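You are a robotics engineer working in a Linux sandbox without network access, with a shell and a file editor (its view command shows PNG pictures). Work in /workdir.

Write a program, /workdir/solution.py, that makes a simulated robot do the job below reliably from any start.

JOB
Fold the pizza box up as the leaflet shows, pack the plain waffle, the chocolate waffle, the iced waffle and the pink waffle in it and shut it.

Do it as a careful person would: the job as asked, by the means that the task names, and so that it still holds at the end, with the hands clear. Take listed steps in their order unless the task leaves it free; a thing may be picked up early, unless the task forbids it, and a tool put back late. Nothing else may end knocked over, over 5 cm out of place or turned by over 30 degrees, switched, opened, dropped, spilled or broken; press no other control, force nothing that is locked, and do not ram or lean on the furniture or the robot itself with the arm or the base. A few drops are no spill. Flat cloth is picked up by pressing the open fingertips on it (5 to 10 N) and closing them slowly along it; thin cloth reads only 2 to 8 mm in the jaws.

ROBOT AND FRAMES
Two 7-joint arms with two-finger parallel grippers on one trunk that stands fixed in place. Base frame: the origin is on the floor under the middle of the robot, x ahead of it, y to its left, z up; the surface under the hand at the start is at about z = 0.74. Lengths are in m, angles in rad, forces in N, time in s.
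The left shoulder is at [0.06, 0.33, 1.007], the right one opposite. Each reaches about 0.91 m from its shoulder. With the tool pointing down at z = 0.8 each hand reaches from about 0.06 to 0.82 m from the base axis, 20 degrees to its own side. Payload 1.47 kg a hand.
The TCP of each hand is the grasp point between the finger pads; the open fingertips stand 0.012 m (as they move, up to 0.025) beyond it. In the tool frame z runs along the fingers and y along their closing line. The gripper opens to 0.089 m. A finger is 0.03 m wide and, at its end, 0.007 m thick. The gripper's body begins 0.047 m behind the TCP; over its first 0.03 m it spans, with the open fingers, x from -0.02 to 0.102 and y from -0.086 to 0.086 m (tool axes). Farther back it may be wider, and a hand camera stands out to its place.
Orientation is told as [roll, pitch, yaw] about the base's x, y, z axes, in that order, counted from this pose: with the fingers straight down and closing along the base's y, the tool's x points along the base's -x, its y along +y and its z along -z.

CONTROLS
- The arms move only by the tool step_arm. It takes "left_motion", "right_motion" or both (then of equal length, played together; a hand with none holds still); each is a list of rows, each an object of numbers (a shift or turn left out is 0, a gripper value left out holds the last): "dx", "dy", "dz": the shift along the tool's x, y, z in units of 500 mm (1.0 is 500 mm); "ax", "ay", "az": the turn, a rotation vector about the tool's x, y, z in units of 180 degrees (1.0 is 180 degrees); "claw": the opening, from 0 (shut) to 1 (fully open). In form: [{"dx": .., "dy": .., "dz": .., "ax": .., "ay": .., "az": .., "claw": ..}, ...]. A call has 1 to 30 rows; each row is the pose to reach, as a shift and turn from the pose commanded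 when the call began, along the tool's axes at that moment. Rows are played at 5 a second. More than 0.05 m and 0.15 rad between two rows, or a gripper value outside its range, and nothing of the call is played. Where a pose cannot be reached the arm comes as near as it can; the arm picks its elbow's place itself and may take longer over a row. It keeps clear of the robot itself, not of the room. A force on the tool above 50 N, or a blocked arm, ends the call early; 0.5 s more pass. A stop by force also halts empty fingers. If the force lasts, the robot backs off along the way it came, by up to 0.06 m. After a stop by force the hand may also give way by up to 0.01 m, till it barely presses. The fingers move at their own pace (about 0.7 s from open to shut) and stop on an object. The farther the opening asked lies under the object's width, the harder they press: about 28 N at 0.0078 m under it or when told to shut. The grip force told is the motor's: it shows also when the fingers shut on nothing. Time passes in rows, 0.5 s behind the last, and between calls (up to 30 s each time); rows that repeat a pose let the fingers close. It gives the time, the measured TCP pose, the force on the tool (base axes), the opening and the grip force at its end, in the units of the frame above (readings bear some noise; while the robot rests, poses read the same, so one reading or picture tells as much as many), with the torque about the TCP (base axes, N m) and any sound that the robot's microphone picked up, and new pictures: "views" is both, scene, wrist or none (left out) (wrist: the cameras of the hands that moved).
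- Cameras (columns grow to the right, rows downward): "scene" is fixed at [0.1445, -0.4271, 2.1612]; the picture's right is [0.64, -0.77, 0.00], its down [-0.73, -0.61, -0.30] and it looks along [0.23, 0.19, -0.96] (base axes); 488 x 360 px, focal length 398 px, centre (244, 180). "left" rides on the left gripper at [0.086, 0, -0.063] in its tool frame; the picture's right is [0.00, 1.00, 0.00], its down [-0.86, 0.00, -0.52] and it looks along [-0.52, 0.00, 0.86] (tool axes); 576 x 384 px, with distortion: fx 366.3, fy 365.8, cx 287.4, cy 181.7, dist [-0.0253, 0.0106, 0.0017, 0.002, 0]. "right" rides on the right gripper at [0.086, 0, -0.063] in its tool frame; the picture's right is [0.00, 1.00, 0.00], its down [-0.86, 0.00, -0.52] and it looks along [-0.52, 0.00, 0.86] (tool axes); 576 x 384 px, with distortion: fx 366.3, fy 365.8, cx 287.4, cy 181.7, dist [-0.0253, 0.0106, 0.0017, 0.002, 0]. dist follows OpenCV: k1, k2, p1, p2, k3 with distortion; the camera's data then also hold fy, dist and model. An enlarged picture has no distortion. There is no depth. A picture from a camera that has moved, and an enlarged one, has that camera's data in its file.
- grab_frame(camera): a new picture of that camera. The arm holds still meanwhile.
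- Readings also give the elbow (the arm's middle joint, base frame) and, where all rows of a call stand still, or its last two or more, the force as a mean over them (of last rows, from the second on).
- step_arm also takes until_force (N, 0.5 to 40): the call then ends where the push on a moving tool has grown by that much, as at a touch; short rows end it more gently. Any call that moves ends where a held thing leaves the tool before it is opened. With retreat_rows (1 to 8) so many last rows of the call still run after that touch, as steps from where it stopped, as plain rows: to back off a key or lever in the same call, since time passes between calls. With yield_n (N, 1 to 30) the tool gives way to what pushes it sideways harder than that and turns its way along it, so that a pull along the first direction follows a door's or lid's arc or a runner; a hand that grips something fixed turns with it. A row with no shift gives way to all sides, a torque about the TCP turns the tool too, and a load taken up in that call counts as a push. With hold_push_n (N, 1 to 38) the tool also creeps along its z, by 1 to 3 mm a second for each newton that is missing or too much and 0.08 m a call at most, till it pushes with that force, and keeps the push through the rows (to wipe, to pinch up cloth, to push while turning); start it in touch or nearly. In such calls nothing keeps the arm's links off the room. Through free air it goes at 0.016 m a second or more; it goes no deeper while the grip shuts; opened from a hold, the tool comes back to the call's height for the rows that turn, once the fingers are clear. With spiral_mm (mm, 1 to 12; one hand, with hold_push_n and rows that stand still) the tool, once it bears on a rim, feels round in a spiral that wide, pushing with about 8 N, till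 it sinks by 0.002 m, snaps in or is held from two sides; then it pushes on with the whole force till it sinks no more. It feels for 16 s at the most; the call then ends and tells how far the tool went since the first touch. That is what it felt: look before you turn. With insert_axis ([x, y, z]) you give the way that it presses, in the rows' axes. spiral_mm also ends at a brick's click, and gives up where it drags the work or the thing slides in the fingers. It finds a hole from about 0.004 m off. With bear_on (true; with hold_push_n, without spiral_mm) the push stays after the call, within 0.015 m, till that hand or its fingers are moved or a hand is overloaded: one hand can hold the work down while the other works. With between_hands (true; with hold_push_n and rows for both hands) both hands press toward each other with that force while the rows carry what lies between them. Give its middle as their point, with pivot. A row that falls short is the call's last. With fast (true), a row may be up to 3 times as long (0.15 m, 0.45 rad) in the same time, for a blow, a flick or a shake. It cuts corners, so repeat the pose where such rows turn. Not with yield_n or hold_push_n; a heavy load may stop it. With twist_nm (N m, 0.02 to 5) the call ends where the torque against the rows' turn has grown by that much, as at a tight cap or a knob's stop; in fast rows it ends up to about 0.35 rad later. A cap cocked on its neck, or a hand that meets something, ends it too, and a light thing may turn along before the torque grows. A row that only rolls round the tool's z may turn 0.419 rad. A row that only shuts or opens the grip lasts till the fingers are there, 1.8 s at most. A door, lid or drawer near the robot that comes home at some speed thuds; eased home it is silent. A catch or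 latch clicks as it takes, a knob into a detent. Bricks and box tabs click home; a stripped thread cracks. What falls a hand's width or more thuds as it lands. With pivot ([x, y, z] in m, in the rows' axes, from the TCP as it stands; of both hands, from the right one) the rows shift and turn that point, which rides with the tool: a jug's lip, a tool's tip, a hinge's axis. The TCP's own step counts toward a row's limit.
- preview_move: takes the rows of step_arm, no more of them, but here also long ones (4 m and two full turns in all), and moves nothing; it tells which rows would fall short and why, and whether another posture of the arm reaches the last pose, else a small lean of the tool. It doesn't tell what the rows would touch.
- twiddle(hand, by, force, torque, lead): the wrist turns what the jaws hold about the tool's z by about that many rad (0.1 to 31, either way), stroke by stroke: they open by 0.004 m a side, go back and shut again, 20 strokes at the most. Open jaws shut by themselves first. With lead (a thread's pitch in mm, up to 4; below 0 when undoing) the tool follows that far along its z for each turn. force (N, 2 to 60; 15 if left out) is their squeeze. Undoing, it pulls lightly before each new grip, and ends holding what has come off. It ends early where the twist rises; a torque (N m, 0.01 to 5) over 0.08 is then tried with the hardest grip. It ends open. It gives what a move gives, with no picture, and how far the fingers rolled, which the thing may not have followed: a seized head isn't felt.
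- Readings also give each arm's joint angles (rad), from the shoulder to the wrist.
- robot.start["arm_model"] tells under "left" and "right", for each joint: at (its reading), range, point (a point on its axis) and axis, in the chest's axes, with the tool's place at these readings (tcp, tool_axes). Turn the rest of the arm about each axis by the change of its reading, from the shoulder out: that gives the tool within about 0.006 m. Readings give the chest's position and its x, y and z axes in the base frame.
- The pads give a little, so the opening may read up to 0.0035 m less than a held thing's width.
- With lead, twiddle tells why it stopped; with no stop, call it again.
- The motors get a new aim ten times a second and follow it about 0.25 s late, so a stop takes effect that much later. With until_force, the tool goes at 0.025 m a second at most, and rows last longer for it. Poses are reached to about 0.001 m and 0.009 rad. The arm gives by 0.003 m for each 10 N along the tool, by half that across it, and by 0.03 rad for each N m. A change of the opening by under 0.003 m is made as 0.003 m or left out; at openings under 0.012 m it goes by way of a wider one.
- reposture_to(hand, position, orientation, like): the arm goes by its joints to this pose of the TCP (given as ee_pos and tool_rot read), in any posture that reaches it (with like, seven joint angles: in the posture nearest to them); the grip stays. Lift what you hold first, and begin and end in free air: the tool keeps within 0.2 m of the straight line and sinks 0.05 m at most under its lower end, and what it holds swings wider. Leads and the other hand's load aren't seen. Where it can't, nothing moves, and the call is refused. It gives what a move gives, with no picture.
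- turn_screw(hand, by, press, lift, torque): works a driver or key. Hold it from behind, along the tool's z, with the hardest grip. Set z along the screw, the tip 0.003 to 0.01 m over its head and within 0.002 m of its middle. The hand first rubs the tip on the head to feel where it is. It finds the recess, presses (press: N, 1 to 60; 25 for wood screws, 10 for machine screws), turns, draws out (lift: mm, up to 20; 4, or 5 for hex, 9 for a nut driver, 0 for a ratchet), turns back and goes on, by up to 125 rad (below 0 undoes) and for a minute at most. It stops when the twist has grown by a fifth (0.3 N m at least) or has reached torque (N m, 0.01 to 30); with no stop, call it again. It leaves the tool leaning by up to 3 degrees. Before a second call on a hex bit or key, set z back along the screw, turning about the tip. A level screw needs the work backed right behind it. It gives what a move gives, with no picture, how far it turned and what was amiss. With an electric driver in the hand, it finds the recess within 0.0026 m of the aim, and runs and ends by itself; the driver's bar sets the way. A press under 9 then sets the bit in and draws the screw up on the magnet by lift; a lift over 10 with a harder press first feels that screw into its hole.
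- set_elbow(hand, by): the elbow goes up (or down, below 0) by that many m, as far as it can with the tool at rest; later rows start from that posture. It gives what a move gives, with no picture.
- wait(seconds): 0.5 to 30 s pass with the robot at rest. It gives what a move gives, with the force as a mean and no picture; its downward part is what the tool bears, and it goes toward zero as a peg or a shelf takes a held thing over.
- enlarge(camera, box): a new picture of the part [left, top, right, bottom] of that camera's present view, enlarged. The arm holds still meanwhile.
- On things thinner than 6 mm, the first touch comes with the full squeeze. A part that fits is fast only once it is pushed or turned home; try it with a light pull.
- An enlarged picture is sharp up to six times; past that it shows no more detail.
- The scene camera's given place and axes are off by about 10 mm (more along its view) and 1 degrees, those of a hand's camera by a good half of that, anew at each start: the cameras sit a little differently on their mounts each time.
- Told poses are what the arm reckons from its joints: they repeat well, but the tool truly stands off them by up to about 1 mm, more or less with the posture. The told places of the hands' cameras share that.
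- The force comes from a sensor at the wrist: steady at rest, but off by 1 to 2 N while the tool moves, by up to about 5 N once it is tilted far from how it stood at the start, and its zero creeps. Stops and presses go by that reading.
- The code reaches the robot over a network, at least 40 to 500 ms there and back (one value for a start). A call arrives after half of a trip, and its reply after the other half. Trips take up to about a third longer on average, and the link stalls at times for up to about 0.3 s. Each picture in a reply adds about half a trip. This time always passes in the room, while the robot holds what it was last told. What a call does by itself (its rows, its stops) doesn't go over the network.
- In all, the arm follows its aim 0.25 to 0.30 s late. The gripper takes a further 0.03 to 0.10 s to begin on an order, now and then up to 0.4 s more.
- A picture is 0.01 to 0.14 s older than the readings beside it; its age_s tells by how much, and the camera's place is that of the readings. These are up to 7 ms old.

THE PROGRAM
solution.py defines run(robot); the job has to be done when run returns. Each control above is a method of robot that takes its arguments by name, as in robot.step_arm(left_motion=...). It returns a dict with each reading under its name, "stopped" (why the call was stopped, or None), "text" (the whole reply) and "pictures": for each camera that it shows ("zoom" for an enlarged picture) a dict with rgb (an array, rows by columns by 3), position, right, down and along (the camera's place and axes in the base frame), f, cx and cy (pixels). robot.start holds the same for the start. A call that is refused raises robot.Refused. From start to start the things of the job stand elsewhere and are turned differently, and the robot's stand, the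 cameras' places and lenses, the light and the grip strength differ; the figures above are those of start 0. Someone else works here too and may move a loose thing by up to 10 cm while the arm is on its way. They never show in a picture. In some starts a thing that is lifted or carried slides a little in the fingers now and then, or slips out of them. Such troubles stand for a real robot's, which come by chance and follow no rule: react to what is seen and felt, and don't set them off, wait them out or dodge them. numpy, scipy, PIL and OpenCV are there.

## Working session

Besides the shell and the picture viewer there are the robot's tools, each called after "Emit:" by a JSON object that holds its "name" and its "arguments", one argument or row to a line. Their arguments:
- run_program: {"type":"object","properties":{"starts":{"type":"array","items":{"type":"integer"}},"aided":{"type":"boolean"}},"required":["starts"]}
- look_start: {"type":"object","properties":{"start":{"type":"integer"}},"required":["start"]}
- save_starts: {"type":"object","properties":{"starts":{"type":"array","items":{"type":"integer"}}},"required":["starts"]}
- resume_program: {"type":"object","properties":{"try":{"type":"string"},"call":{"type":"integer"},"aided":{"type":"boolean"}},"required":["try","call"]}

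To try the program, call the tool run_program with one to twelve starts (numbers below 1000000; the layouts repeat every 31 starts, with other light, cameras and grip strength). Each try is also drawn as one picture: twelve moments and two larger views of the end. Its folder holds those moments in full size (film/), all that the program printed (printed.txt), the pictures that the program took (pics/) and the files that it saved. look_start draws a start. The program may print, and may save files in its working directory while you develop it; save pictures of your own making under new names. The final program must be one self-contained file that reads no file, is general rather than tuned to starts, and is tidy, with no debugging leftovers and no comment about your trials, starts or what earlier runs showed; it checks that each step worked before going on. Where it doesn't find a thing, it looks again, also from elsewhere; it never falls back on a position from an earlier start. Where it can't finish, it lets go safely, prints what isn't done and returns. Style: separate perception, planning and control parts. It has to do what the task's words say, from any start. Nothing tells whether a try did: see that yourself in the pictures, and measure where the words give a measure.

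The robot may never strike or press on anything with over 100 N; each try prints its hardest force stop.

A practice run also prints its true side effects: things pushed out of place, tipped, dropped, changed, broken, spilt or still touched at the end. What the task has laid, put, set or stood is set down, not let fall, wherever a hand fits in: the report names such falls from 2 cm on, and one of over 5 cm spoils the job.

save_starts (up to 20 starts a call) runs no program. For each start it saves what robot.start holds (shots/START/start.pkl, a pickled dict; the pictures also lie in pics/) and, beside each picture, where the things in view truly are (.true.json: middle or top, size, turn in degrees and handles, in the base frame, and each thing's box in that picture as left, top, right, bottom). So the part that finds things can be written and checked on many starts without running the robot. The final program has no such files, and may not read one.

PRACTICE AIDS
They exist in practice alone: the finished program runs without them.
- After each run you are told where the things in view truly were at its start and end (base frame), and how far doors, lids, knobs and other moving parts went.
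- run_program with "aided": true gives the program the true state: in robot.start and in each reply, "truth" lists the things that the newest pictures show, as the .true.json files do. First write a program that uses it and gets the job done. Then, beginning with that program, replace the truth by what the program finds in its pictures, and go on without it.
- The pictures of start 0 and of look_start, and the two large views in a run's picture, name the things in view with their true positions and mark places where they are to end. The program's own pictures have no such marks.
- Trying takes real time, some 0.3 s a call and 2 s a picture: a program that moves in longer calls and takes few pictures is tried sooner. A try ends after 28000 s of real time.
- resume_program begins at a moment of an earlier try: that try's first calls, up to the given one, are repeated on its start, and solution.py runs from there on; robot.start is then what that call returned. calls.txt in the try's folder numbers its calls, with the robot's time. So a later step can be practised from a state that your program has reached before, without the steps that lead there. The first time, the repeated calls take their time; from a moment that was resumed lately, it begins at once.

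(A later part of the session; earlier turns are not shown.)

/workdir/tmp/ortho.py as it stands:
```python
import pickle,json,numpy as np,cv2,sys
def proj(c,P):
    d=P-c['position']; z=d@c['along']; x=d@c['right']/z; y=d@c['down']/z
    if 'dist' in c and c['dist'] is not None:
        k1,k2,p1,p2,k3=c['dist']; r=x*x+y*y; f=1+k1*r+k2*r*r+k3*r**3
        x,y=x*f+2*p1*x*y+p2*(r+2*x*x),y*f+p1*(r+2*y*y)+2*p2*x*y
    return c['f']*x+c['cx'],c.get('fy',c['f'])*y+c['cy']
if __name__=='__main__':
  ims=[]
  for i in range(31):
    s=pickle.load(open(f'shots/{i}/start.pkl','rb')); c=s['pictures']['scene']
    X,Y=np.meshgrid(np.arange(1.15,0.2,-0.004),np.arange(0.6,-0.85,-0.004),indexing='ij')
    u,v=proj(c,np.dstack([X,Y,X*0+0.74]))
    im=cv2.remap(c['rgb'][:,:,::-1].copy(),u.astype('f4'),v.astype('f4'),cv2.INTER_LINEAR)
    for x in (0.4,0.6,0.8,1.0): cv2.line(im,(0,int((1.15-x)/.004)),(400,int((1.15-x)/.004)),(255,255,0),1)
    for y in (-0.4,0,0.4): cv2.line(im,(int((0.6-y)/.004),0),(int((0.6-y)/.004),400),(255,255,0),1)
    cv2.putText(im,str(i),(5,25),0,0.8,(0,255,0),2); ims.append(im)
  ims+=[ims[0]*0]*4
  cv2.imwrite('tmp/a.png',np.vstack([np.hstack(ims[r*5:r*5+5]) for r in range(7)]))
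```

```bash
cd /workdir && cat src/d_planning.py; cat tmp/lib.py tmp/plan1.py
```

```text
# ======================================================================== planning

SHOULDER = {"left": vec(60, 330, 1007), "right": vec(60, -330, 1007)}
TIP, TIP_HALF_WIDTH, TIP_HALF_THICKNESS = 25.3, 15.5, 6.3
TIP_MIDDLE = vec(0, 0, TIP)
EYE = vec(86, 0, -63)
EYE_AXES = np.column_stack([V, unit([-0.856, 0, -0.517]), unit([-0.517, 0, 0.856])])


def hand_parts(gap):
    """The hand as boxes in tool axes: (lowest corner, highest corner)."""
    half, tip = gap / 2, fingertip(gap)
    parts = [((-14, -52 - 0.39 * gap, -70), (14, 52 + 0.39 * gap, tip - 60)),
             ((-38, -52, -160), (38, 52, -47)), ((-57, -16, -120), (-33, 16, -80)),
             ((76, -18, -97), (111, 18, -64)), ((38, -10, -125), (90, 10, -90)), ((-48, -48, -300), (48, 48, -160))]
    for thickness, start, end in ((6.3, 8, 0), (13, 46, 8), (36, 60, 46)):
        parts += [((-15.5, half, tip - start), (15.5, half + thickness, tip - end)),
                  ((-15.5, -half - thickness, tip - start), (15.5, -half, tip - end))]
    return np.array(parts, float)


def hand_points(way, spacing):
    """Points all over the hand."""
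    clouds = [np.stack(np.meshgrid(*[np.linspace(a, b, int(np.ceil((b - a) / spacing)) + 1) for a, b in zip(low, high)]), -1).reshape(-1, 3)
              for low, high in hand_parts(way.gap)]
    return np.concatenate(clouds) @ way.axes.T + way.tcp


def spare_reach(hand, tcp, along):
    """By how much the wrist stays within the span that the arm can give it."""
    flange = tcp - 247 * along - SHOULDER[hand]
    axial = (flange * along).sum(axis=-1)
    radial = np.sqrt(np.maximum((flange ** 2).sum(axis=-1) - axial ** 2, 0))
    span = np.hypot(axial, radial - 76)
    return np.minimum(640 - span, span - 170)


def viewing(eye, target, top, gap=0.0):
    """The way that has the hand's camera at `eye`, looking at `target` with `top` upward in the picture."""
    along = unit(target - eye)
    down = unit(along * (top @ along) - top)
    return Way(eye, np.column_stack([np.cross(down, along), down, along]) @ EYE_AXES.T, EYE, gap)


@dataclass(frozen=True)
class Stroke:
    """Ways for one or both hands, played in rows of `step` mm; a `firm` one must end bearing its force."""
    ways: dict
    step: float
    firm: bool = False


@dataclass(frozen=True)
class Step:
    """One fold: `worker` plays the strokes while the other hand pins the box down with `grip`."""
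    name: str
    worker: str
    grip: Way
    strokes: list
    result: dict


def pin(hand, u, v, press, lean):
    """The fingertip pressed on the card, with the hand leaning to its own side and so out of the way."""
    toward = V * SIDE[hand]
    if lean > 36:
        return Way(vec(u, v, CARD), leaning(lean, toward, -toward), vec(-TIP_HALF_WIDTH, 0, TIP), force=UP * press)
    return Way(vec(u, v, CARD), leaning(lean, toward, U), vec(0, -SIDE[hand] * TIP_HALF_THICKNESS, TIP), force=UP * press)


class Hinged:
    """Ways for the narrow side of the right hand's shut fingers at a panel that is hinged on the table."""
    YIELD_MOMENT = 330.0

    def __init__(self, crease, outward, width, camera_side, dodge=0):
        self.crease, self.outward, self.width = vec(*crease, 0), outward, width
        self.axes = turn_by(U * dodge) @ leaning(1, outward, camera_side)
        self.tip = vec(-(outward @ camera_side) * TIP_HALF_WIDTH, TIP_HALF_THICKNESS * (dodge > 0), TIP)

    def way(self, out, height, outward_force=0.0, upward_force=0.0):
        return Way(self.crease + self.outward * out + UP * height, self.axes, self.tip,
                   force=self.outward * outward_force + UP * upward_force)

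    def arc(self, angle, radius, aside, edgewise=0.0, bending=0.0):
        along, across = heading(angle), heading(angle - 90)
        return self.way(*(radius * along + aside * across + (0, CARD / 2)), *(edgewise * along + bending * across))

    def meet(self, press):
        """Down to the table beside the cut edge, and hard against that edge."""
        edge = self.width
        return [self.way(edge + 6, 0), self.way(edge + 6, 0, 0, 3), self.way(edge, 0, 2, 3),
                self.way(edge, 0, press / 2, 3), self.way(edge, 0.3, press, 2)]

    def lift(self, press):
        """Takes the edge up by friction, far enough for the finger to get under it afterwards."""
        bending = self.YIELD_MOMENT / self.width
        return [self.arc(angle, self.width, 1.2, press, bending * min(angle / 18, 1)) for angle in (4, 10, 18, 27, 36, 45)]

    def leave(self):
        return self.way(self.width + 6, self.width * 0.71)

    def on_face(self, angle, load):
        radius = self.width * np.interp(angle, (90, 120), (0.68, 0.88))
        return self.arc(angle, radius, CARD / 2, 0, load * np.interp(angle, (135, 140, 146, 155), (200, 400, 800, 1100)) / radius)

    def sweep(self, top):
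        """From under the edge over to `top`, well past where the crease is to come to rest."""
        ways = [self.way(self.width - 2, 3)]
        for angle in (30, 45, 60, 75):
            cos, sin = heading(angle)
            ways.append(self.way(self.width * cos + 1.5 * sin, self.width * (sin - 0.3), 0.8 * self.YIELD_MOMENT / self.width))
        return ways + [self.on_face(angle, 1) for angle in (90, 105, 120, 135, 140, 146, 155, top) if 90 <= angle <= top]

    def retreat(self, top):
        return [self.on_face(angle, 0) for angle in (140, 120, 105, 90) if angle < top] + [self.way(self.width + 6, 30)]


def raise_panel(name, grip, lifted, swept, press, top, rest):
    def stroke(ways, step, firm=False):
        return Stroke({"right": ways}, step, firm)

    return Step(name, "right", grip, [
        stroke([lifted.way(lifted.width + 6, 70), lifted.way(lifted.width + 6, 5)], 30), stroke(lifted.meet(press), 4, True),
        stroke(lifted.lift(press), 3, True), stroke([lifted.leave()], 5), stroke([swept.way(swept.width + 6, 3)], 30),
        stroke(swept.sweep(top), 6), stroke(swept.retreat(top) + [swept.way(swept.width + 6, 70)], 14)], {name: rest})


SIGN = {"far": 1, "near": -1}


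def side_step(which, lean):
    s = SIGN[which]
    step = raise_panel(which + " side", pin("left", 0, 50, 32, lean), Hinged((s * HALF_WIDTH, 25), s * U, WALL, U, 8),
                       Hinged((s * HALF_WIDTH, -40), s * U, WALL, U, 8), 20, 166, 90)
    return replace(step, result={**step.result, which + " front ear": -41, which + " back ear": -41})


def wing_step(which, lean):
    s = SIGN[which]
    return raise_panel(which + " wing", pin("left", 0, -220, 27, lean), Hinged((s * LID_HALF_WIDTH, -255), s * U, WING, U, 8),
                       Hinged((s * LID_HALF_WIDTH, -300), s * U, WING, U, 8), 19, 172, 95)


def flap_step(lean):
    flap = Hinged((0, FLAP_CREASE), -V, 39, -V)
    return raise_panel("flap", pin("left", 0, -220, 27, lean), flap, flap, 19, 76, 40)


def ear_step(which, end, lean):
    """Swings an ear in round its upright crease, and then sets the side that it hangs on upright again."""
    s, t = SIGN[which], 1 if end == "front" else -1
    worker = "left" if t > 0 else "right"
    grip = pin("right", 0, -70, 25, 28) if t > 0 else pin("left", 0, 15, 25, 26)
    axes = leaning(lean, unit([-1, t, 0]), U)
    finger = np.array([(x, y, z) for x in (-15.5, 15.5) for y, z in ((-8, 0), (8, 0), (-8, -30), (8, -30))]) @ axes.T

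    def pushing(angle, clear=0):
        cos, sin = heading(angle)
        along, normal = vec(-s * sin, t * cos, 0), vec(s * cos, t * sin, 0)
        weights = np.exp(-(finger @ normal) / 4)
        contact = vec(s * 103, t * EAR_CREASE, 22) + 38 * along + (CARD / 2 + clear) * normal
        return Way(contact - weights @ finger / weights.sum() * (1, 1, 0), axes, TIP_MIDDLE)

    def stroke(ways, step):
        return Stroke({worker: ways}, step)

    start = pushing(-45, 14)
    back = [pushing(angle) for angle in (141, 114, 87, 60)]
    strokes = [stroke([start.lifted(50), start], 30), stroke([pushing(angle) for angle in (*range(-45, 91, 15), 105, 126, 147, 168, 168)], 8),
               stroke(back + [back[-1].lifted(50)], 15)]
    if t > 0:
        nudge = Way(vec(s * (HALF_WIDTH - 3 + TIP_HALF_WIDTH), 70, 31), axes, TIP_MIDDLE)
        beside = nudge.shifted(s * U * 28)
        strokes += [stroke([beside.lifted(40), beside], 30), stroke([nudge, nudge], 6), stroke([beside, beside.lifted(40)], 30)]
    return Step(f"{which} {end} ear", worker, grip, strokes, {f"{which} {end} ear": 90})


def front_point(wall, top, inner, radius, aside):
    """(v, z) of a point on the inner wall, `radius` from its crease, for those three crease angles."""
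    angle = wall + top + inner
    return vec(HALF_LENGTH, CARD / 2) + WALL * heading(wall) + WALL_TOP * heading(wall + top) + radius * heading(angle) + aside * heading(angle - 90)


def front_step(sideways=0):
    """Stands the front wall up, rolls its inner wall over the ears and presses the tabs into their slots."""
    grip = pin("right", 0, -75, 36, 32)

    def finger(place, edge, force=(0, 0), lean=1):
        axes = turn_by(-V * sideways) @ leaning(lean, V, -V)
        return Way(vec(0, *place), axes, vec(edge * TIP_HALF_WIDTH, 0, TIP), force=vec(0, *force))

    def stroke(ways, step, firm=False):
        return Stroke({"left": ways}, step, firm)

    def lifting(angle):
        top = min(angle / 2, 14 - max(angle - 28, 0) * 0.15)
        return finger(front_point(0, top, angle - top, INNER_WALL, 1.2), 1, 18 * heading(angle) + 6.6 * min(angle / 30, 1) * heading(angle - 90))

    def under(wall, top, inner):
        place = front_point(wall, top, inner, 45, 1.5) - 10 * heading(max(wall + top + inner, 72))
        return finger((place[0], max(place[1], 14)), 1, vec(2.5, -1.5) * (wall > 0), 20)

    def on(wall, top, inner, radius, press, lean, edge, direction):
        return finger(front_point(wall, top, inner, radius, 1.5), edge, press * heading(direction), lean)

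    def on_top(height, press=0):
        return finger((101, height), 0, (0, press), 0)

    edge = INNER_CREASE + INNER_WALL
    return Step("front wall", "left", grip, [
        stroke([finger((edge + 6, 70), 1), finger((edge + 6, 5), 1)], 30),
        stroke([finger((edge + 6, 0), 1), finger((edge + 6, 0), 1, (0, 3)), finger((edge, 0), 1, (2, 3)),
                finger((edge, 0), 1, (9, 3)), finger((edge, 0.3), 1, (18, 2))], 4, True),
        stroke([lifting(angle) for angle in (4, 10, 18, 28, 38, 48, 58)], 3, True),
        stroke([finger((edge + 2, 34), 1), finger((edge + 6, 20), 1, lean=20), finger((edge + 6, 14), 1, lean=20)], 8),
        stroke([under(0, 0, 22), under(8, 5, 31), under(18, 7, 36), under(30, 7, 38)], 5),
        stroke([on(48, 8, 38, 36, 2.5, 25, 1, 10), on(70, 8, 38, 36, 2.5, 25, 1, 20), on(91, 9, 38, 36, 3.5, 25, 1, 30)], 7),
        stroke([on(91, 14, 49, 5.5, 14, 25, -1, 64), on(91, 20, 44, 5.5, 22, 25, -1, 65)], 3, True),
        stroke([on(91, 35, 36, 5.5, 20, 25, -1, 72), on(91, 50, 34, 5.5, 16, 22, -1, 85),
                on(91, 70, 33, 6, 14, 18, -1, 90), on(91, 88, 33, 7, 13, 14, -1, 90)], 2),
        stroke([on(91, 95, 40, 13, 11, 8, -1, 100), on(91, 98, 50, 22, 9, 2, -1, 118), on(91, 98, 58, 32, 6, -3, -1, 135),
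                finger((80, 5), -1, (-6, 1), -5)], 3),
        stroke([finger((v, 5.5), -1, (-press, -0.25 * press), -5) for v, press in ((82, 12), (84, 17), (88, 21), (93, 23), (97, 23))], 2),
        stroke([finger((95, 5.5), -1, lean=-5), finger((90, 15), -1, lean=0), finger((90, 60), -1, lean=0), on_top(60)], 10),
        stroke([on_top(51.5), on_top(51.5, 20)], 3, True),
        stroke([on_top(52), on_top(75)], 10)], {"front wall": 90, "wall top": 90, "inner wall": 90})


def lid_point(wall, lid, radius, aside):
    """A point on the lid's middle line, `radius` from its crease, for those two crease angles."""
    place = vec(-HALF_LENGTH, CARD / 2) + WALL * heading(180 - wall) + radius * heading(180 - wall - lid) + aside * heading(270 - wall - lid)
    return vec(0, *place)


def on_flap(wall, lid, gap=0.0, back=0.0, pull=0.0, lean=None):
    """The jaws round the flap, which serves as the lid's handle."""
    axes = leaning(-20 + 0.68 * (wall + lid) if lean is None else lean, V, U)
    return Way(lid_point(wall, lid, LID_LENGTH, 0), axes, vec(0, 0, 34 + back), gap, vec(0, *(-pull * heading(180 - wall - lid))))


def lid_step(lay_flat):
    """Creases the back wall by standing the lid up; then lays it flat for the wings, or leaves it leaning back."""
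    grip = pin("left", 0, 15, 20, 26)

    def stroke(ways, step=15):
        return Stroke({"right": ways}, step)

    strokes = [stroke([on_flap(0, 0, 49, 80), on_flap(0, 0, 49, 40)], 30), stroke([on_flap(0, 0, 49), on_flap(0, 0), on_flap(0, 0), on_flap(0, 0)]),
               stroke([on_flap(wall, lid, pull=2) for wall, lid in ((4, 3), (10, 7), (20, 8), (30, 7))]
                      + [on_flap(wall, 5, pull=1) for wall in (45, 60, 75, 92, 92)])]
    if lay_flat:
        strokes.append(stroke([on_flap(wall, 0) for wall in (75, 60, 45, 30, 15)] + [on_flap(0, 0, lean=-5), on_flap(0, 0, lean=8)], 25))
        strokes.append(stroke([on_flap(0, 0, 44, lean=0), on_flap(0, 0, 49, lean=0), on_flap(0, 0, 49, 70, lean=0)]))
        return Step("back wall", "right", grip, strokes, {"flap": 57})
    strokes += [stroke([on_flap(wall, 0) for wall in (75, 60, 45, 35)], 25), stroke([on_flap(35, 0, 44), on_flap(35, 0, 49), on_flap(35, 0, 49, 60)])]
    return Step("lid", "right", grip, strokes, {"back wall": 28})


def shut_step(resting, sideways):
    """The right hand pushes the lid over, against the left as a stop; the left then tucks the flap in."""
    def tilted(lean, camera_side):
        return turn_by(-V * sideways) @ leaning(lean, V, camera_side)

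    def pusher(point, lean, force=ZERO):
        return Way(point, leaning(lean, V, U), vec(0, -TIP_HALF_THICKNESS, TIP), force=force)

    def over(lid, radius):
        return pusher(lid_point(91, lid, radius, 1.5), -45, vec(0, *(1.5 * heading(180 - lid))))

    def stop(v, height=42):
        return Way(vec(0, v, height), leaning(42, V, U), vec(0, TIP_HALF_THICKNESS, TIP))

    def tucking(ajar, radius, press=0):
        return Way(lid_point(90, 90 - ajar, radius, -20), tilted(21 - ajar, U), vec(0, -30, fingertip(60)), 60, vec(0, *(press * heading(ajar))))

    def pressing(ajar, press=0):
        return Way(lid_point(90, 90 - ajar, 160, 1.5), tilted(-8 - ajar, U), vec(0, 34, fingertip(60)), 60, UP * press)

    def backed(ways, step):
        return Stroke({"left": ways, "right": [behind.but(force=-0.8 * way.force * (1, 1, 0)) for way in ways]}, step)

    outside = lid_point(resting, 0, LID_LENGTH, 0) - 30 * V
    behind = pusher(vec(0, -HALF_LENGTH - CARD / 2, 35), -50)
    return Step("shut", "right", None, [
        Stroke({"left": [stop(115, 110), stop(115), stop(109)]}, 20),
        Stroke({"right": [pusher(outside + UP * 70, -20), pusher(outside, -30), pusher(outside - UP * 35, -45)]}, 30),
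        Stroke({"right": [pusher(lid_point(resting - 6, 0, 182, 1.5), -45)] + [pusher(lid_point(wall, lid, 180, 1.5), -45) for wall, lid in (
            (resting + 5, 3), (50, 4), (65, 6), (80, 8)) if wall > resting]}, 12),
        Stroke({"right": [over(12, 170), over(25, 140), over(35, 110), over(45, 90), over(52, 75), over(58, 70)]}, 10),
        Stroke({"left": [stop(140), stop(150, 200)]}, 40),
        Stroke({"left": [tucking(45, 235).lifted(30), tucking(45, 235)]}, 40),
        Stroke({"left": [tucking(35, 232), tucking(25, 232)]}, 12),
        Stroke({"right": [pusher(vec(0, v, z), -50) for v, z in ((-100, 100), (-135, 60), (-125, 35))] + [behind]}, 15),
        backed([tucking(15, 232)], 12),
        backed([tucking(14, 215, 1), tucking(14, 206, 4), tucking(14, 200, 6), tucking(11, 200, 6), tucking(8, 200, 5), tucking(8, 212)], 3),
        backed([pressing(8), pressing(4, 1), pressing(0, 2)], 5),
        backed([pressing(0).lifted(60)], 12),
        Stroke({"right": [behind.shifted(-30 * V), behind.shifted(vec(0, -70, 110))]}, 30)],
        {"back wall": 90, "lid": 90, "flap": 90})


import pickle,glob,json,time,sys
for f in sorted(glob.glob('/workdir/src/[a-f]_*.py')): exec(compile(open(f).read(),f,'exec'))
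np.set_printoptions(precision=2,suppress=True,linewidth=200)
def draw(view,s,scale=2,search=3):
    im=cv2.resize(view.rgb[:,:,::-1].astype('u1'),None,fx=scale,fy=scale,interpolation=cv2.INTER_CUBIC)
    for p in faces(s.folds): cv2.polylines(im,[np.round(((view.project(s.frame.outer(p))+.5)*scale-.5)*16).astype('i4')],True,(255,120,0),1,cv2.LINE_AA,4)
    r=Rim(view,s.frame,s.folds,search)
    for t in r.targets: cv2.circle(im,tuple(np.round((t+.5)*scale-.5).astype(int)),1,(0,255,0),-1)
    return im
exec(open('tmp/lib.py').read())
L=pickle.load(open('tmp/layouts.pkl','rb')); g=TABLE_GRID
def board_of(T):
    if 'waffle board' in T: b=T['waffle board']; return Frame(b['centre'][0]*1000,b['centre'][1]*1000,b['yaw'])
    c=np.mean([T[n+' waffle']['centre'] for n in ('plain','chocolate','iced','pink')],0); return Frame(c[0]*1000,c[1]*1000,T['plain waffle']['yaw']-3)
def room(i):
    l=L[i]; b=board_of(l['T']); bm=g.mask([b.outer(at_height([(-92.5,-135),(92.5,-135),(92.5,135),(-92.5,135)],0))])>0
    lab,n=ndimage.label(l['things']&~ndimage.binary_dilation(bm,iterations=6)); X=g.points()[...,0]
    k=max(range(1,n+1),key=lambda k:(lab==k).sum()*(X[lab==k].mean()>l['edge'][0]+350)); em=lab==k
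    em=np.maximum.accumulate(em,axis=0)
    return dict(board=Room._distance(bm),tall=Room._distance(em),edge=np.mean(l['edge'])-2,end=l['end'] if i not in (2,8,12,10,7,6,9) else min(l['end'],-700))
def margins(step,folds,R,C):
    cs,sn=np.cos(np.radians(C[:,2]))[:,None],np.sin(np.radians(C[:,2]))[:,None]
    def rot(p): return np.stack([cs*p[:,0]-sn*p[:,1],sn*p[:,0]+cs*p[:,1],0*cs+p[:,2]],-1)
    def out(p): return rot(p)+np.c_[C[:,:2],np.full(len(C),TABLE_Z)][:,None]
    m={}; cloud=[at_height(f[:,:2],0) for f in faces(folds)[::2]]; cloud=[np.r_[c,at_height(along_outline(c[:,:2]+np.random.rand(len(c),2)*.01,25)[0].reshape(-1,2),0)] for c in cloud]
    for h in HANDS:
        ws=[w for s in step.strokes for w in s.ways.get(h,[])]+([step.grip] if step.grip and h!=step.worker else [])
        m[h]=spare_reach(h,out(np.array([w.tcp for w in ws])),rot(np.array([w.axes[:,2] for w in ws]))).min(1)-10
        cloud+=[hand_points(w,200) for w in ws]
    P=np.concatenate(cloud); P=P[np.argsort(P[:,2])]; P=P[np.unique(np.round(P[:,:2]/15),axis=0,return_index=True)[1]]
    P=P[(np.abs(P[:,0])>90)|(P[:,1]>95)|(P[:,1]<-340)]
    Q=out(P)
    m['board']=np.maximum(g.lookup(R['board'],Q),P[:,2]-30).min(1)-8
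    m['tall']=(g.lookup(R['tall'],Q)+0.45*P[:,2]).min(1)-15
    m['wall']=Q[...,1].min(1)-R['end']-15
    S=out(np.array([[0,0,0.]]+([step.grip.point] if step.grip else [])))
    m['edge']=np.minimum(S[:,0,0]-R['edge']-90,S[:,-1,0]-R['edge']-40)
    return m
def cands(R): return np.array(list(itertools.product(np.arange(R['edge']+90,R['edge']+200,15),np.arange(-400,160,20),np.arange(-35,36,7))))
def variants():
    return [[side_step(w,l) for l in (26,35)] for w in SIGN]+[[ear_step(w,'front',l) for l in (0,12)] for w in SIGN]+[[front_step(l) for l in (0,)]]+[[ear_step(w,'back',0)] for w in SIGN]+[[flap_step(l) for l in (26,35,45,52)],[lid_step(True)]]+[[wing_step(w,l) for l in (26,35,45,52)] for w in SIGN]+[[lid_step(False)],[shut_step(28,l) for l in (0,10)]]
def sequence(): return [v[0] for v in variants()]
if __name__=='__main__':
  VS=variants()
  for i in map(int,sys.argv[1:]):
    R=room(i); C=cands(R); folds={}; A=[];B=[]
    for vs in VS:
        ms=[margins(st,folds,R,C) for st in vs]; tot=np.array([np.min(list(m.values()),0) for m in ms]); A.append(tot); B.append(ms)
        folds={**folds,**vs[0].result}
    t=''
    for a,b in ((0,5),(5,12),(12,13)):
        sc=np.min([(np.minimum(x,15)-2*np.arange(len(x))[:,None]).max(0) for x in A[a:b]],0); k=np.argmax(sc)
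        var=[int(np.argmax(np.minimum(x[:,k],15)-2*np.arange(len(x)))) for x in A[a:b]]
        t+=f" | {sc[k]:.0f} {C[k].astype(int)} {''.join(map(str,var))}"
        if sc[k]<0: t+=' '+' '.join(f'{a+j}{n}={v[k]:.0f}' for j in range(b-a) for n,v in B[a+j][var[j]].items() if v[k]<0)
    print(i,t)
```

```bash
cd /workdir && cat dev/steps.py dev/main.py; cat tmp/col.py tmp/lay.py
```

```text
SHOULDER = {'left': np.array([0.06, 0.33]), 'right': np.array([0.06, -0.33])}
UP = np.array([0, 0, 1.0]); U = np.array([1.0, 0, 0]); V = np.array([0, 1.0, 0])
def wrap(a): return (a + np.pi) % (2 * np.pi) - np.pi
def bearing(h, p): return np.arctan2(p[1] - SHOULDER[h][1], p[0] - SHOULDER[h][0])
def split(h, w):
    c = np.cross(-UP, w.R[:, 2]); n = np.linalg.norm(c)
    lean = c / max(n, 1e-9) * np.arctan2(n, -w.R[2, 2])
    x = rmat(-lean) @ w.R[:, 0]
    return lean, wrap(np.arctan2(x[1], x[0]) - bearing(h, w.tcp))
def transit(g, h, w, safe=0.74 + 0.13, **kw):
    a = g.way[h].about(ZERO).but(F=ZERO); b = w.about(ZERO).but(F=ZERO)
    a1 = a.but(p=np.r_[a.p[:2], max(a.p[2], safe)]); b1 = b.but(p=np.r_[b.p[:2], max(b.p[2], safe)])
    (la, ra), (lb, rb) = split(h, a1), split(h, b1)
    roll = g.joints(h)[6] * (1 if h == 'left' else -1); ra = wrap(ra - roll) + roll
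    n = int(np.ceil(max(abs(rb - ra) / 0.5, np.linalg.norm(b1.p - a1.p) / 0.16, 1))); ways = [a1]
    for k in range(1, n + 1):
        t = k / n; p = a1.p + (b1.p - a1.p) * t; az = bearing(h, p) + ra + (rb - ra) * t
        ways.append(Way(p, rmat(la + (lb - la) * t) @ toolR(-UP, [np.cos(az), np.sin(az), 0]), claw=a.claw + (b.claw - a.claw) * t))
    return g.move(**{h: ways + [w]}, **kw)
class Box:
    def __init__(s, o, B): s.o, s.B = np.array(o), B
    def at(s, *p): return s.o + s.B @ np.array(p[0] if len(p) == 1 else p, float) / 1000
    def of(s, p): return s.B.T @ (p - s.o) * 1000
    def tool(s, z, x): return s.B @ toolR(z, x)
def look(g):
    r = g.robot.grab_frame(camera='scene'); return Box(*box_frame(r['truth']))
SHORT = {'left side': 'LS', 'right side': 'RS', 'left front ear': 'LF', 'right front ear': 'RF', 'left back ear': 'LB', 'right back ear': 'RB', 'front wall': 'FW', 'wall top': 'WT', 'inner wall': 'IW', 'back wall': 'BW', 'lid': 'LID', 'left lid wing': 'LW', 'right lid wing': 'RW', 'lid flap': 'FL'}
def rep(g, box, tag, h=None, r=None):
    r = r or g.robot.grab_frame(camera='scene'); a = angles(r)
    t = ' '.join(f'{v}={a[k]:.0f}' for k, v in SHORT.items() if k in a and abs(a[k]) > 0.6)
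    bp = [(np.round(box.of(np.array(c))).tolist(), round(y - 180 - np.arctan2(box.B[1, 0], box.B[0, 0]) / D), tl) for c, y, tl in boxpose(r)]
    print(tag, f't={g.last["time_s"]}', *([box.of(g.point(h)), box.B.T @ g.force(h)] if h else []), t, *bp)
OTHER = {'left': 'right', 'right': 'left'}
def hold(g, box, h, u, v, press=25, lean=(0, 0.45), z=3):
    s = 1 if h == 'left' else -1
    R = box.tool([-lean[0], -s * lean[1], -1], [0, s, 0])
    w = Way(box.at(u, v, z), R, low(R))
    transit(g, h, w.up(0.006))
    g.move(**{h: [w, w.but(F=UP * press)]}, step=0.004)
    return w.but(F=UP * press)
def unhold(g, h):
    w = g.way[h]; g.move(**{h: [w.but(F=ZERO), w.up(0.01)]}, step=0.005); g.move(**{h: w.up(0.10)})
def against(g, h, grip, ways, share=0.65, **kw):
    return g.move(**{h: ways, OTHER[h]: [grip.but(F=grip.F - share * w.F * [1, 1, 0]) for w in ways]}, **kw)
class Panel:
    """a panel hinged on the table: point of the hinge, outward direction, width, yield moment"""
    def __init__(s, box, hinge, out, width, moment, cam):
        s.box, s.h, s.d, s.L, s.M = box, np.array([*hinge, 1.5]), np.array(out, float), width, moment
        s.R = box.tool(-UP - 0.017 * s.d, cam)
        s.off = -np.round(s.R.T @ box.B @ s.d) * [0.0155, 0.0063, 0] + [0, 0, 0.0253]
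    def way(s, out, z, f_out=0, f_z=0):
        p = s.h + s.d * out; p[2] = z
        return Way(s.box.at(p), s.R, s.off, 0, s.box.B @ (s.d * f_out + UP * f_z))
    def arc(s, a, r, side, N=0, T=0):
        c, n = np.cos(a * D), np.sin(a * D)
        return s.way(r * c + side * n, 1.5 + r * n - side * c, N * c + T * n, N * n - T * c)
def lift(g, h, grip, P, N=20, top=45):
    transit(g, h, P.way(P.L + 6, 4))
    against(g, h, grip, [P.way(P.L + 6, 0), P.way(P.L + 6, 0, 0, 3), P.way(P.L, 0, 2, 3), P.way(P.L, 0, N / 2, 3), P.way(P.L, 0.3, N, 2)], step=0.004, push=3, rest=1)
    Ty = P.M / P.L * 1000
    against(g, h, grip, [P.arc(a, P.L, 1.2, N, Ty * min(a / 18, 1)) for a in (4, 10, 18, 27, 36, 45) if a <= top], step=0.003, push=3, rest=1)
    rep(g, P.box, 'lifted', h)
    w = P.arc(top, P.L, 1.2)
    against(g, h, grip, [P.way(P.L + 6, P.L * np.sin(top * D))], step=0.005)
def sweep(g, h, grip, P, top=140):
    transit(g, h, P.way(P.L + 6, 3), safe=0)
    ways = [P.way(P.L - 2, 3)]
    for a in (30, 45, 60, 75):
        c, n = np.cos(a * D), np.sin(a * D)
        ways.append(P.way(P.L * c + 1.5 * n, max(3, P.L * (n - 0.3)), 0.8 * P.M / P.L * 1000))
    def on(a, load=1):
        r = P.L * np.interp(a, [90, 120], [0.68, 0.88])
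        return P.arc(a, r, 1.5, 0, load * np.interp(a, [135, 140, 146, 155], [0.2, 0.4, 0.8, 1.1]) / r * 1000)
    ways += [on(a) for a in (90, 105, 120, 135, 140, 146, 155, top) if a <= top]
    against(g, h, grip, ways, step=0.006, rest=2)
    rep(g, P.box, 'swept', h)
    against(g, h, grip, [on(a, 0) for a in (140, 120, 105, 90)] + [P.way(P.L * 0.8, 33)], step=0.012)
    rep(g, P.box, 'left', h)
def sides(g, box, top=154):
    g.jump('right', Way(box.at(100, -120, 160), box.tool(-UP, U)))
    grip = hold(g, box, 'left', 25, 45, 35, lean=(0, 0.5))
    for s in (1, -1):
        lift(g, 'right', grip, Panel(box, (s * 101.5, 45), s * U, 48.3, 0.33, U))
        sweep(g, 'right', grip, Panel(box, (s * 101.5, -35), s * U, 48.3, 0.33, U), 166)
    g.move(right=g.way['right'].up(0.1)); unhold(g, 'left')
def ear(g, box, h, grip, su, sv, top=150, z=22, lean=14):
    R = box.tool(-UP, U); hinge = np.array([su * (101.5 + (z + 10) * np.tan(lean * D)), sv * 103, z])
    def at(a, r=38, gap=0):
        d = sv * V * np.cos(a * D) - su * U * np.sin(a * D); n = su * U * np.cos(a * D) + sv * V * np.sin(a * D)
        c = np.array([15.5 * np.clip(n[0] * 3, -1, 1), 8 * np.clip(n[1] * 3, -1, 1), 0])
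        return Way(box.at(hinge + d * r + n * (1.5 + gap) + c), R, [0, 0, 0.0253])
    transit(g, h, at(-45, gap=14), safe=0.74 + 0.07)
    for part in (np.arange(-45, 91, 15), np.linspace(105, top, 4)):
        against(g, h, grip, [at(a) for a in part], step=0.008, rest=2); rep(g, box, f'ear {part[-1]}', h)
    g.move(**{h: [at(a) for a in np.linspace(top, 60, 5)[1:]]}, step=0.015)
    g.move(**{h: g.way[h].up(0.08)}); rep(g, box, 'ear left', h)
def front_ears(g, box):
    transit(g, 'left', Way(box.at(0, 220, 130), box.tool(-UP, U)))
    grip = hold(g, box, 'right', 0, -70, 25)
    for su in (1, -1):
        ear(g, box, 'left', grip, su, 1, top=168, lean=3)
        P = Panel(box, (su * 101.5, 70), su * U, 48.3, 0.33, U)
        transit(g, 'left', P.way(25, 30), safe=0.74 + 0.07)
        g.move(left=[P.arc(96, 30, 1.5), P.arc(96, 30, 1.5)], step=0.006); g.move(left=[P.way(25, 30), P.way(25, 70)]); rep(g, box, 'nudged')
    unhold(g, 'right')
def e2(a): return np.array([np.cos(a * D), np.sin(a * D)])
def inner_wall(t1, beta, r):
    """(v, z) of the inner wall's outer face, r from its crease"""
    t2 = np.interp(beta, [0, 60, 110, 180], [0, 10, 20, 90])
    return np.array([106.6, 1.5]) + 48.1 * e2(t1) + 6.7 * e2(t1 + t2) + r * e2(t1 + beta) + 1.5 * e2(t1 + beta - 90)
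def front_lift(g, box):
    grip = hold(g, box, 'right', 0, -20, 35)
    P = Panel(box, (0, 158), V, 48, 0.33, V); h = 'left'; N = 18
    transit(g, h, P.way(P.L + 6, 4))
    against(g, h, grip, [P.way(P.L + 6, 0), P.way(P.L + 6, 0, 0, 3), P.way(P.L, 0, 2, 3), P.way(P.L, 0, N / 2, 3), P.way(P.L, 0.3, N, 2)], step=0.004, push=3, rest=1); rep(g, box, 'pre', h)
    for part in ((4, 10, 18), (27, 36), (48, 60)):
        against(g, h, grip, [P.arc(a, P.L, 1.2, N, 6.9 * min(a / 36, 1)) for a in part], step=0.003, push=3, rest=1); rep(g, box, 'lift', h)
    against(g, h, grip, [P.way(P.L + 6, 42)], step=0.005); rep(g, box, 'off', h)
    unhold(g, 'right'); print('CALL', g.n)
def jaw(box, u, vz, lean, op, edge=0, F=(0, 0), cam=U, tilt=0):
    """the -v finger's pad edge (edge=0) or back edge at (u, v, z)"""
    R = box.tool([-np.tan(tilt * D), -np.tan(lean * D), -1], cam); s = -np.sign(R[:, 1] @ box.B[:, 1])
    return Way(box.at(u, *vz), R, [0, s * (op / 2 + edge) / 1000, tipz(op / 1000) + 0.0003], op / 88.8, box.B @ [0, F[0], F[1]])
def roller(box, t1, beta, r, lean, N=0, T=0, u=0, t2=None):
    t2 = np.interp(beta, [0, 60, 140, 180], [0, 10, 20, 80]) if t2 is None else t2
    d, n, e = e2(t1 + beta), e2(t1 + beta - 90), e2(-lean)
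    p = np.array([106.6, 1.5]) + 48.1 * e2(t1) + 6.7 * e2(t1 + t2) + r * d + n * (1.5 + 6.3 * abs(e @ n))
    return Way(box.at(u, *p), box.tool([0, -np.tan(lean * D), -1], U), [0, 0, 0.0253], 0, box.B @ np.r_[0, N * n + T * d])
def front_roll(g, box):
    h = 'left'; grip = hold(g, box, 'right', 0, -60, 25)
    W = lambda vz, lean, edge, F=(0, 0), tilt=0: jaw(box, 0, vz, lean, 0, edge, F, U, tilt)
    transit(g, h, W((215, 7), 25, 6), safe=0)
    ways = []
    for t1, beta, lean in ((0, 22, 25), (8, 38, 25), (18, 46, 25), (30, 50, 25)):
        p = inner_wall(t1, beta, 45) - 12 * e2(max(t1 + beta, 90 - lean + 7)); p[1] = max(p[1], 7)
        ways.append(W(p, lean, 6, (2 * (t1 > 0), -1.5 * (t1 > 0))))
    against(g, h, grip, ways, step=0.005, rest=1); rep(g, box, 'A', h)
    for a in ((48, 60, 32, 18, 5, 2), (68, 68, 31, 10, 5, 2), (78, 80, 30, 5, 7, 3), (82, 100, 31, 0, 8, 2), (84, 120, 33, -5, 9), (86, 140, 34, -10, 9), (88, 160, 35, -15, 9), (90, 172, 36, -18, 9), (90, 180, 36, -18, 12)):
        against(g, h, grip, [roller(box, *a)], step=0.004, rest=2); rep(g, box, f'B {a[:2]}', h)
    print('CALL', g.n)
    g.move(left=g.way['left'], right=g.way['right'], views='both')
def holdway(box, h, u, v, press=25, lean=(0, 0.45), z=3):
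    s = 1 if h == 'left' else -1
    R = box.tool([-lean[0], -s * lean[1], -1], [0, s, 0])
    return Way(box.at(u, v, z), R, low(R), F=UP * press)
def adopt(g, h, w):
    g.way[h] = w; g.cmd[h] = g.command(h, w)[:2]; g.claw[h] = w.claw
def wall(t1, t2, t3, r, side=0):
    return np.array([106.6, 1.5]) + 48.1 * e2(t1) + 6.7 * e2(t1 + t2) + r * e2(t1 + t2 + t3) + side * e2(t1 + t2 + t3 - 90)
def front(g, box):
    h = 'left'; grip = hold(g, box, 'right', 0, -60, 36); HALF = 15.5
    def W(p, edge, F=(0, 0), lean=1):
        return Way(box.at(0, *p), box.tool([0, -np.tan(lean * D), -1], -V), [edge * HALF / 1000, 0, 0.0253], 0, box.B @ [0, F[0], F[1]])
    def go(ways, tag, step=0.005, share=0.65):
        r = against(g, h, grip, ways, share=share, step=step, push=3, rest=1); rep(g, box, f'{tag} {box.B.T @ g.force("right")}', h); return r
    transit(g, h, W((212, 4), 1))
    go([W((212, 0), 1), W((212, 0), 1, (0, 3)), W((206, 0), 1, (2, 3)), W((206, 0), 1, (9, 3)), W((206, 0.3), 1, (18, 2))], 'pre', 0.004)
    def lifted(b):
        t2 = min(b / 2, 14 - max(b - 28, 0) * 0.15)
        return W(wall(0, t2, b - t2, 44.6, 1.2), 1, 18 * e2(b) + 6.6 * min(b / 30, 1) * e2(b - 90))
    go([lifted(b) for b in (4, 10, 18, 28, 38, 48, 58)], 'lift', 0.003)
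    go([W((208, 34), 1), W((212, 20), 1, lean=20), W((212, 14), 1, lean=20)], 'off', 0.008)
    ways = []
    for t1, t2, t3 in ((0, 0, 22), (8, 5, 31), (18, 7, 36), (30, 7, 38)):
        p = wall(t1, t2, t3, 45, 1.5) - 10 * e2(max(t1 + t2 + t3, 72)); p[1] = max(p[1], 14)
        ways.append(W(p, 1, (2.5 * (t1 > 0), -1.5 * (t1 > 0)), 20))
    go(ways, 'A')
    def on(t1, t2, t3, r, N, lean, edge=1, most=None, gap=0):
        a = t1 + t2 + t3 - 90
        return W(wall(t1, t2, t3, r, 1.5 + gap), edge, N * e2(a if most is None else most), lean)
    go([on(48, 8, 38, 36, 2.5, 25, most=10), on(70, 8, 38, 36, 2.5, 25, most=20), on(91, 9, 38, 36, 3.5, 25, most=30)], 'up', 0.007)
    go([on(91, 14, 49, 5.5, 14, 25, -1), on(91, 20, 44, 5.5, 22, 25, -1)], 'break', 0.003)
    go([on(91, 35, 36, 5.5, 20, 25, -1), on(91, 50, 34, 5.5, 16, 22, -1)], 'roll', 0.002)
    go([on(91, 70, 33, 6, 14, 18, -1, 90), on(91, 88, 33, 7, 13, 14, -1, 90)], 'roll', 0.002)
    print('CALL', g.n)
    go([on(91, 95, 40, 13, 11, 8, -1, 100), on(91, 98, 50, 22, 9, 2, -1, 118)], 'slide', 0.003)
    go([on(91, 98, 58, 32, 6, -3, -1, 135), W((80, 5), -1, (-6, 1), -5)], 'slide', 0.003)
    print('CALL', g.n)
    for v, N in ((82, 12), (84, 17), (88, 21), (93, 23), (97, 23), (98.5, 25)):
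        r = go([W((v, 5.5), -1, (-N, -0.25 * N), -5)], 'home', 0.002, 0.6)
        if 'click' in r['text']: break
    go([W((98.5, 5.5), -1, lean=-5), W((85, 15), -1, lean=-5), W((70, 70), -1)], 'free', 0.01)
def back_ears(g, box):
    transit(g, 'right', Way(box.at(0, -220, 130), box.tool(-UP, U)))
    grip = hold(g, box, 'left', 0, 30, 25, lean=(0, 0.25))
    for su in (1, -1):
        ear(g, box, 'right', grip, su, -1, top=168, lean=3)
    unhold(g, 'left')

def drag(g, box, h, at, by):
    w = hold(g, box, h, *at, 10, lean=(0, 0.2))
    g.move(**{h: w.but(p=w.p + box.B @ np.r_[by, 0] / 1000, F=w.F - 3.5 * box.B @ unit(np.r_[by, 0]))}, step=0.01, rest=1); unhold(g, h)
def sweep(g, h, grip, P, top=140):
    transit(g, h, P.way(P.L + 6, 3), safe=0)
    ways = [P.way(P.L - 2, 3)]
    for a in (30, 45, 60, 75):
        c, n = np.cos(a * D), np.sin(a * D)
        if a <= top: ways.append(P.way(P.L * c + 1.5 * n, max(3, P.L * (n - 0.3)), 0.8 * P.M / P.L * 1000))
    def on(a, load=1):
        r = P.L * np.interp(a, [90, 120], [0.68, 0.88])
        return P.arc(a, r, 1.5, 0, load * np.interp(a, [135, 140, 146, 155], [0.2, 0.4, 0.8, 1.1]) / r * 1000)
    ways += [on(a) for a in (90, 105, 120, 135, 140, 146, 155, top) if 90 <= a <= top]
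    against(g, h, grip, ways, step=0.006, rest=2)
    rep(g, P.box, 'swept', h)
    against(g, h, grip, [on(a, 0) for a in (140, 120, 105, 90) if a < top] + [P.way(P.L + 6, 26)], step=0.012)
    rep(g, P.box, 'left', h)
def flap(g, box):
    g.move(right=Way(box.at(100, -380, 160), box.tool(-UP, U)))
    grip = hold(g, box, 'left', 15, -225, 27, lean=(0, 0.45))
    P = Panel(box, (15, -357.4), -V, 38, 0.31, -V)
    lift(g, 'right', grip, P, N=19); sweep(g, 'right', grip, P, 76)
    g.move(right=g.way['right'].up(0.06)); unhold(g, 'left')
def wings(g, box, grip):
    for s in (1, -1):
        lift(g, 'right', grip, Panel(box, (s * 97.2, -255), s * U, 38, 0.31, s * U), N=19)
        sweep(g, 'right', grip, Panel(box, (s * 97.2, -285), s * U, 38, 0.31, s * U), 172)
    g.move(right=g.way['right'].up(0.1)); unhold(g, 'left')
def lidpt(b, l, r, side=1.5):
    return np.array([-106.6, 1.5]) + 48 * e2(180 - b) + r * e2(180 - b - l) + side * e2(270 - b - l)
def raise_lid(g, box, flat=True):
    grip = hold(g, box, 'left', 0, 50, 20); h = 'right'
    def W(b, l, claw=0, back=0, F=0, lean=None):
        R = box.tool([0, -np.tan((-20 + 0.68 * (b + l) if lean is None else lean) * D), -1], U)
        return Way(box.at(0, *lidpt(b, l, 202.8, 0)), R, [0, 0, 0.034 + back], claw, box.B @ np.r_[0, -F * e2(180 - b - l)])
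    def go(ways, tag, step=0.015):
        against(g, h, grip, ways, step=step, rest=1); rep(g, box, tag, h)
    transit(g, h, W(0, 0, 0.55, 0.04))
    go([W(0, 0, 0.55), W(0, 0), W(0, 0)], 'grip')
    go([W(b, l, F=2) for b, l in ((4, 3), (10, 7), (20, 8), (30, 7))], 'up')
    go([W(b, l, F=1) for b, l in ((45, 5), (60, 5), (75, 5), (92, 5))], 'up')
    if not flat:
        go([W(b, 0) for b in (75, 60, 45, 35)], 'back', 0.025)
        go([W(35, 0, 0.5), W(35, 0, 0.55), W(35, 0, 0.55, 0.06)], 'open'); unhold(g, 'left'); rep(g, box, 'free'); return
    go([W(b, 0) for b in (75, 60, 45, 30, 15)] + [W(0, 0, lean=-5), W(0, 0, lean=8)], 'back', 0.025)
    unhold(g, 'left'); grip = hold(g, box, 'left', 15, -225, 27, lean=(0, 0.45))
    go([W(0, 0, 0.5, lean=0), W(0, 0, 0.55, lean=0), W(0, 0, 0.55, 0.06, lean=0)], 'open')
    return grip
def shut(g, box, first=True):
    def W(p, F=(0, 0), lean=0):
        return Way(box.at(0, *p), box.tool([0, -np.tan(lean * D), -1], U), [0, -0.0063, 0.0253], 0, box.B @ [0, F[0], F[1]])
    def B(v): return Way(box.at(0, v, 42), box.tool([0, -np.tan(30 * D), -1], V), [-0.0155, 0, 0.0253])
    def T(a, r, depth=20, F=0, tilt=21):
        R = box.tool([0, -np.tan((tilt - a) * D), -1], U)
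        return Way(box.at(0, *lidpt(90, 90 - a, r, -depth)), R, [0, -0.030, tipz(0.06)], 60 / 88.8, box.B @ np.r_[0, F * e2(a)])
    def P(a, r=160, F=0):
        R = box.tool([0, -np.tan((-8 - a) * D), -1], U)
        return Way(box.at(0, *lidpt(90, 90 - a, r)), R, [0, 0.034, tipz(0.06)], 60 / 88.8, UP * F)
    def go(ways, tag, step=0.012):
        g.move(right=ways, step=step, rest=1); rep(g, box, tag, 'right')
    def tuck(ways, tag, step=0.012):
        g.move(left=ways, right=[g.way['right'].but(F=-0.8 * w.F * [1, 1, 0]) for w in ways], step=step, rest=1); rep(g, box, tag, 'left')
    if first:
        transit(g, 'left', B(115)); g.move(left=B(109))
        transit(g, 'right', W((-385, 50), lean=-60), safe=0.74 + 0.22)
        go([W((-315, 50), lean=-60)] + [W(lidpt(b, 3, 180), lean=-60) for b in (22, 35)], 'under')
        go([W(lidpt(b, l, 180), lean=lean) for b, l, lean in ((50, 4, -55), (65, 6, -50), (80, 8, -45))], 'a')
        go([W(lidpt(b, l, r), 1.5 * e2(180 - l), lean=-45) for b, l, r in ((91, 12, 170), (91, 25, 140), (91, 35, 110), (91, 45, 90))], 'a')
        go([W(lidpt(91, l, r), 1.5 * e2(180 - l), lean=-45) for l, r in ((52, 75), (58, 70))], 'b', 0.008)
        g.move(left=B(140)); transit(g, 'left', T(45, 235), safe=0.74 + 0.22)
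        tuck([T(a, 232) for a in (35, 25)], 'down')
        go([W((-100, 100), lean=-50), W((-135, 60), lean=-50), W((-125, 35), lean=-50), W((-108.1, 35), lean=-50)], 'behind', 0.02)
    else: adopt(g, 'left', T(25, 232)); adopt(g, 'right', W((-108.1, 35), lean=-50))
    print('CALL', g.n)
    tuck([T(15, 232)], 'down')
    tuck([T(14, 215, F=1)], 'push', 0.005); tuck([T(14, 206, F=4)], 'push', 0.003); tuck([T(14, 200, F=6)], 'push', 0.003)
    tuck([T(11, 200, F=6)], 'in', 0.003); tuck([T(8, 200, F=5)], 'in', 0.003)
    g.move(left=g.way['left'], right=g.way['right'], views='both')
    tuck([T(8, 212)], 'let', 0.003)
    tuck([P(8)], 'turn', 0.005)
    for a, F in ((4, 1), (0, 2), (-1, 2)): tuck([P(a, F=F)], 'press', 0.004)
    tuck([P(-1).up(0.1)], 'off')
    g.move(right=[g.way['right'].but(p=box.at(0, -140, 35)), g.way['right'].but(p=box.at(0, -180, 150))])
    for k in range(3): g.last = g.robot.wait(seconds=10); rep(g, box, 'waited')

def run(robot):
    g = Ctl(robot); h = 'left'
    T = {t['name']: t for t in robot.start['truth']}
    for n, steps in (('plain', (60, 57, 54, 51)), ('chocolate', (62, 56, 53, 50)), ('iced', (61, 55, 52, 49)), ('pink', (60, 54, 51, 48))):
        t = T[n + ' waffle']; R = rz(t['yaw'] * D) @ toolR(-UP, V); p = np.array([*t['centre'][:2], 0.751])
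        W = lambda w, dz=0: Way(p + UP * dz, R, [0, 0, tipz(0.052)], w / 88.8)
        if n == 'plain': g.jump(h, W(66, 0.1))
        transit(g, h, W(66, 0.03)); g.move(left=W(66), step=0.01)
        for w in steps:
            r = g.move(left=W(w), rest=2); print(n, w, r['left_opening'], r['left_grasp_force'], g.force(h))
        r = g.move(left=W(w, 0.03), step=0.005, rest=3); r = g.last = robot.wait(seconds=2); print(' lifted', r['left_opening'], r['left_grasp_force'], r['left_ft_force'])
        r = robot.grab_frame(camera='left'); print([(x['centre'], x['tilt']) for x in r['truth'] if x['name'] == n + ' waffle'])
        g.move(left=[W(w), W(64), W(64), W(64, 0.05)], step=0.005)
        r = g.last = robot.wait(seconds=2); print(' empty', r['left_ft_force'])
    print(r['text'])
import sys,pickle,json,numpy as np,cv2
sys.path.insert(0,'tmp')
from ortho import proj
np.set_printoptions(precision=2,suppress=True,linewidth=220)
def samp(c,t,uv,z):
    a=np.radians(t['yaw']-180); u,v=uv
    P=np.c_[t['centre'][0]+(u*np.cos(a)-v*np.sin(a))/1000,t['centre'][1]+(u*np.sin(a)+v*np.cos(a))/1000,u*0+z]
    x,y=proj(c,P); H,W=c['rgb'].shape[:2]; ok=(x>0)&(y>0)&(x<W-1)&(y<H-1)
    return c['rgb'][y[ok].astype(int),x[ok].astype(int)].astype(float)
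rng=np.random.default_rng(0); rows=[]
for i in range(31):
    s=pickle.load(open(f'shots/{i}/start.pkl','rb')); T={}
    for c in ('scene','left','right'):
        for t in json.load(open(f'shots/{i}/pics/000_{c}.true.json'))['things']: T[t['name']]=t
    for cam in ('scene','left','right'):
        c=s['pictures'][cam]
        a=samp(c,T['pizza box'],(rng.uniform(-90,90,400),rng.uniform(-340,150,400)),.743); a=a[(a[:,0]>1.3*a[:,2])&(a[:,0]>70)&(a[:,1]>.6*a[:,0])]
        im=c['rgb'].reshape(-1,3).astype(float); t=im[(im[:,0]>1.6*im[:,1])&(im[:,0]>50)]
        if len(a)<30: continue
        A=np.median(a,0); B=np.median(t,0); rows.append(np.r_[A[0],A[1:]/A[0],B[0],B[1:]/B[0],A[0]/B[0],(A[1:]/A[0])/(B[1:]/B[0]), np.percentile(t[:,1]/t[:,0],[5,95])])
r=np.array(rows); print(len(r)); print('cardR g/r b/r  tabR g/r b/r  ratios  p5 p95')
for p in (0,5,50,95,100): print(np.percentile(r,p,axis=0))
exec(open('tmp/lib.py').read())
M={c:np.zeros(6) for c in ('left','right','scene')}
s=pickle.load(open('shots/0/start.pkl','rb')); v=View('scene',s['pictures']['scene'],M)
def ray(p,z):
    d=v.told_axes@np.r_[((np.array(p)+.5)/2-.5-v.centre)/v.focal,1]; return v.told_place+d*(740+z-v.told_place[2])/d[2]
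b=[ray(p,0) for p in ((542,207),(711,346))]; print(b,np.linalg.norm(b[0]-b[1]))
for z in (200,250,300,350):
    t=[ray(p,z) for p in ((606,80),(809,235))]; print(z,np.linalg.norm(t[0]-t[1]),t)
ims=[];L={}
for i in range(31):
    s=pickle.load(open(f'shots/{i}/start.pkl','rb')); M={c:np.zeros(6) for c in ('left','right','scene')}
    vs=[View(c,s['pictures'][c],M) for c in M]; T={}
    for c in M:
        for t in json.load(open(f'shots/{i}/pics/000_{c}.true.json'))['things']: T[t['name']]=t
    tb=T['pizza box']; tf=Frame(tb['centre'][0]*1000,tb['centre'][1]*1000,wrap(tb['yaw']-180))
    fr,sc=search_box(vs,{},range(-32,33,4)); f=fit_box(vs,fr,{},cameras=tuple(M),searches=(16,10,5,3,2))
    r=Room(vs,f); g=TABLE_GRID
    col=r.within_table[:,[int((y-g.y)/4) for y in (-400,0)]]; e=[g.x+4*np.argmax(c>0) for c in col.T]
    print(i,np.round(f.frame.apart(tf),1),round(sc,2),round(f.agreement,2),e,r.right_end)
    im=np.dstack([r.things*255,(r.within_table>0)*100,g.mask([f.frame.outer(p) for p in faces({})])*255]).astype('u1')[::-1,::-1].copy(); cv2.putText(im,str(i),(5,25),0,.8,(0,255,0),2); ims.append(im)
    L[i]=dict(things=r.things,within=r.within_table,end=r.right_end,box=(tf.x,tf.y,tf.turn),T=T,edge=e)
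pickle.dump(L,open('tmp/layouts.pkl','wb'))
ims+=[ims[0]*0]*4
cv2.imwrite('tmp/a.png',cv2.resize(np.vstack([np.hstack(ims[r*5:r*5+5]) for r in range(7)]),None,fx=.7,fy=.7,interpolation=cv2.INTER_AREA))
```

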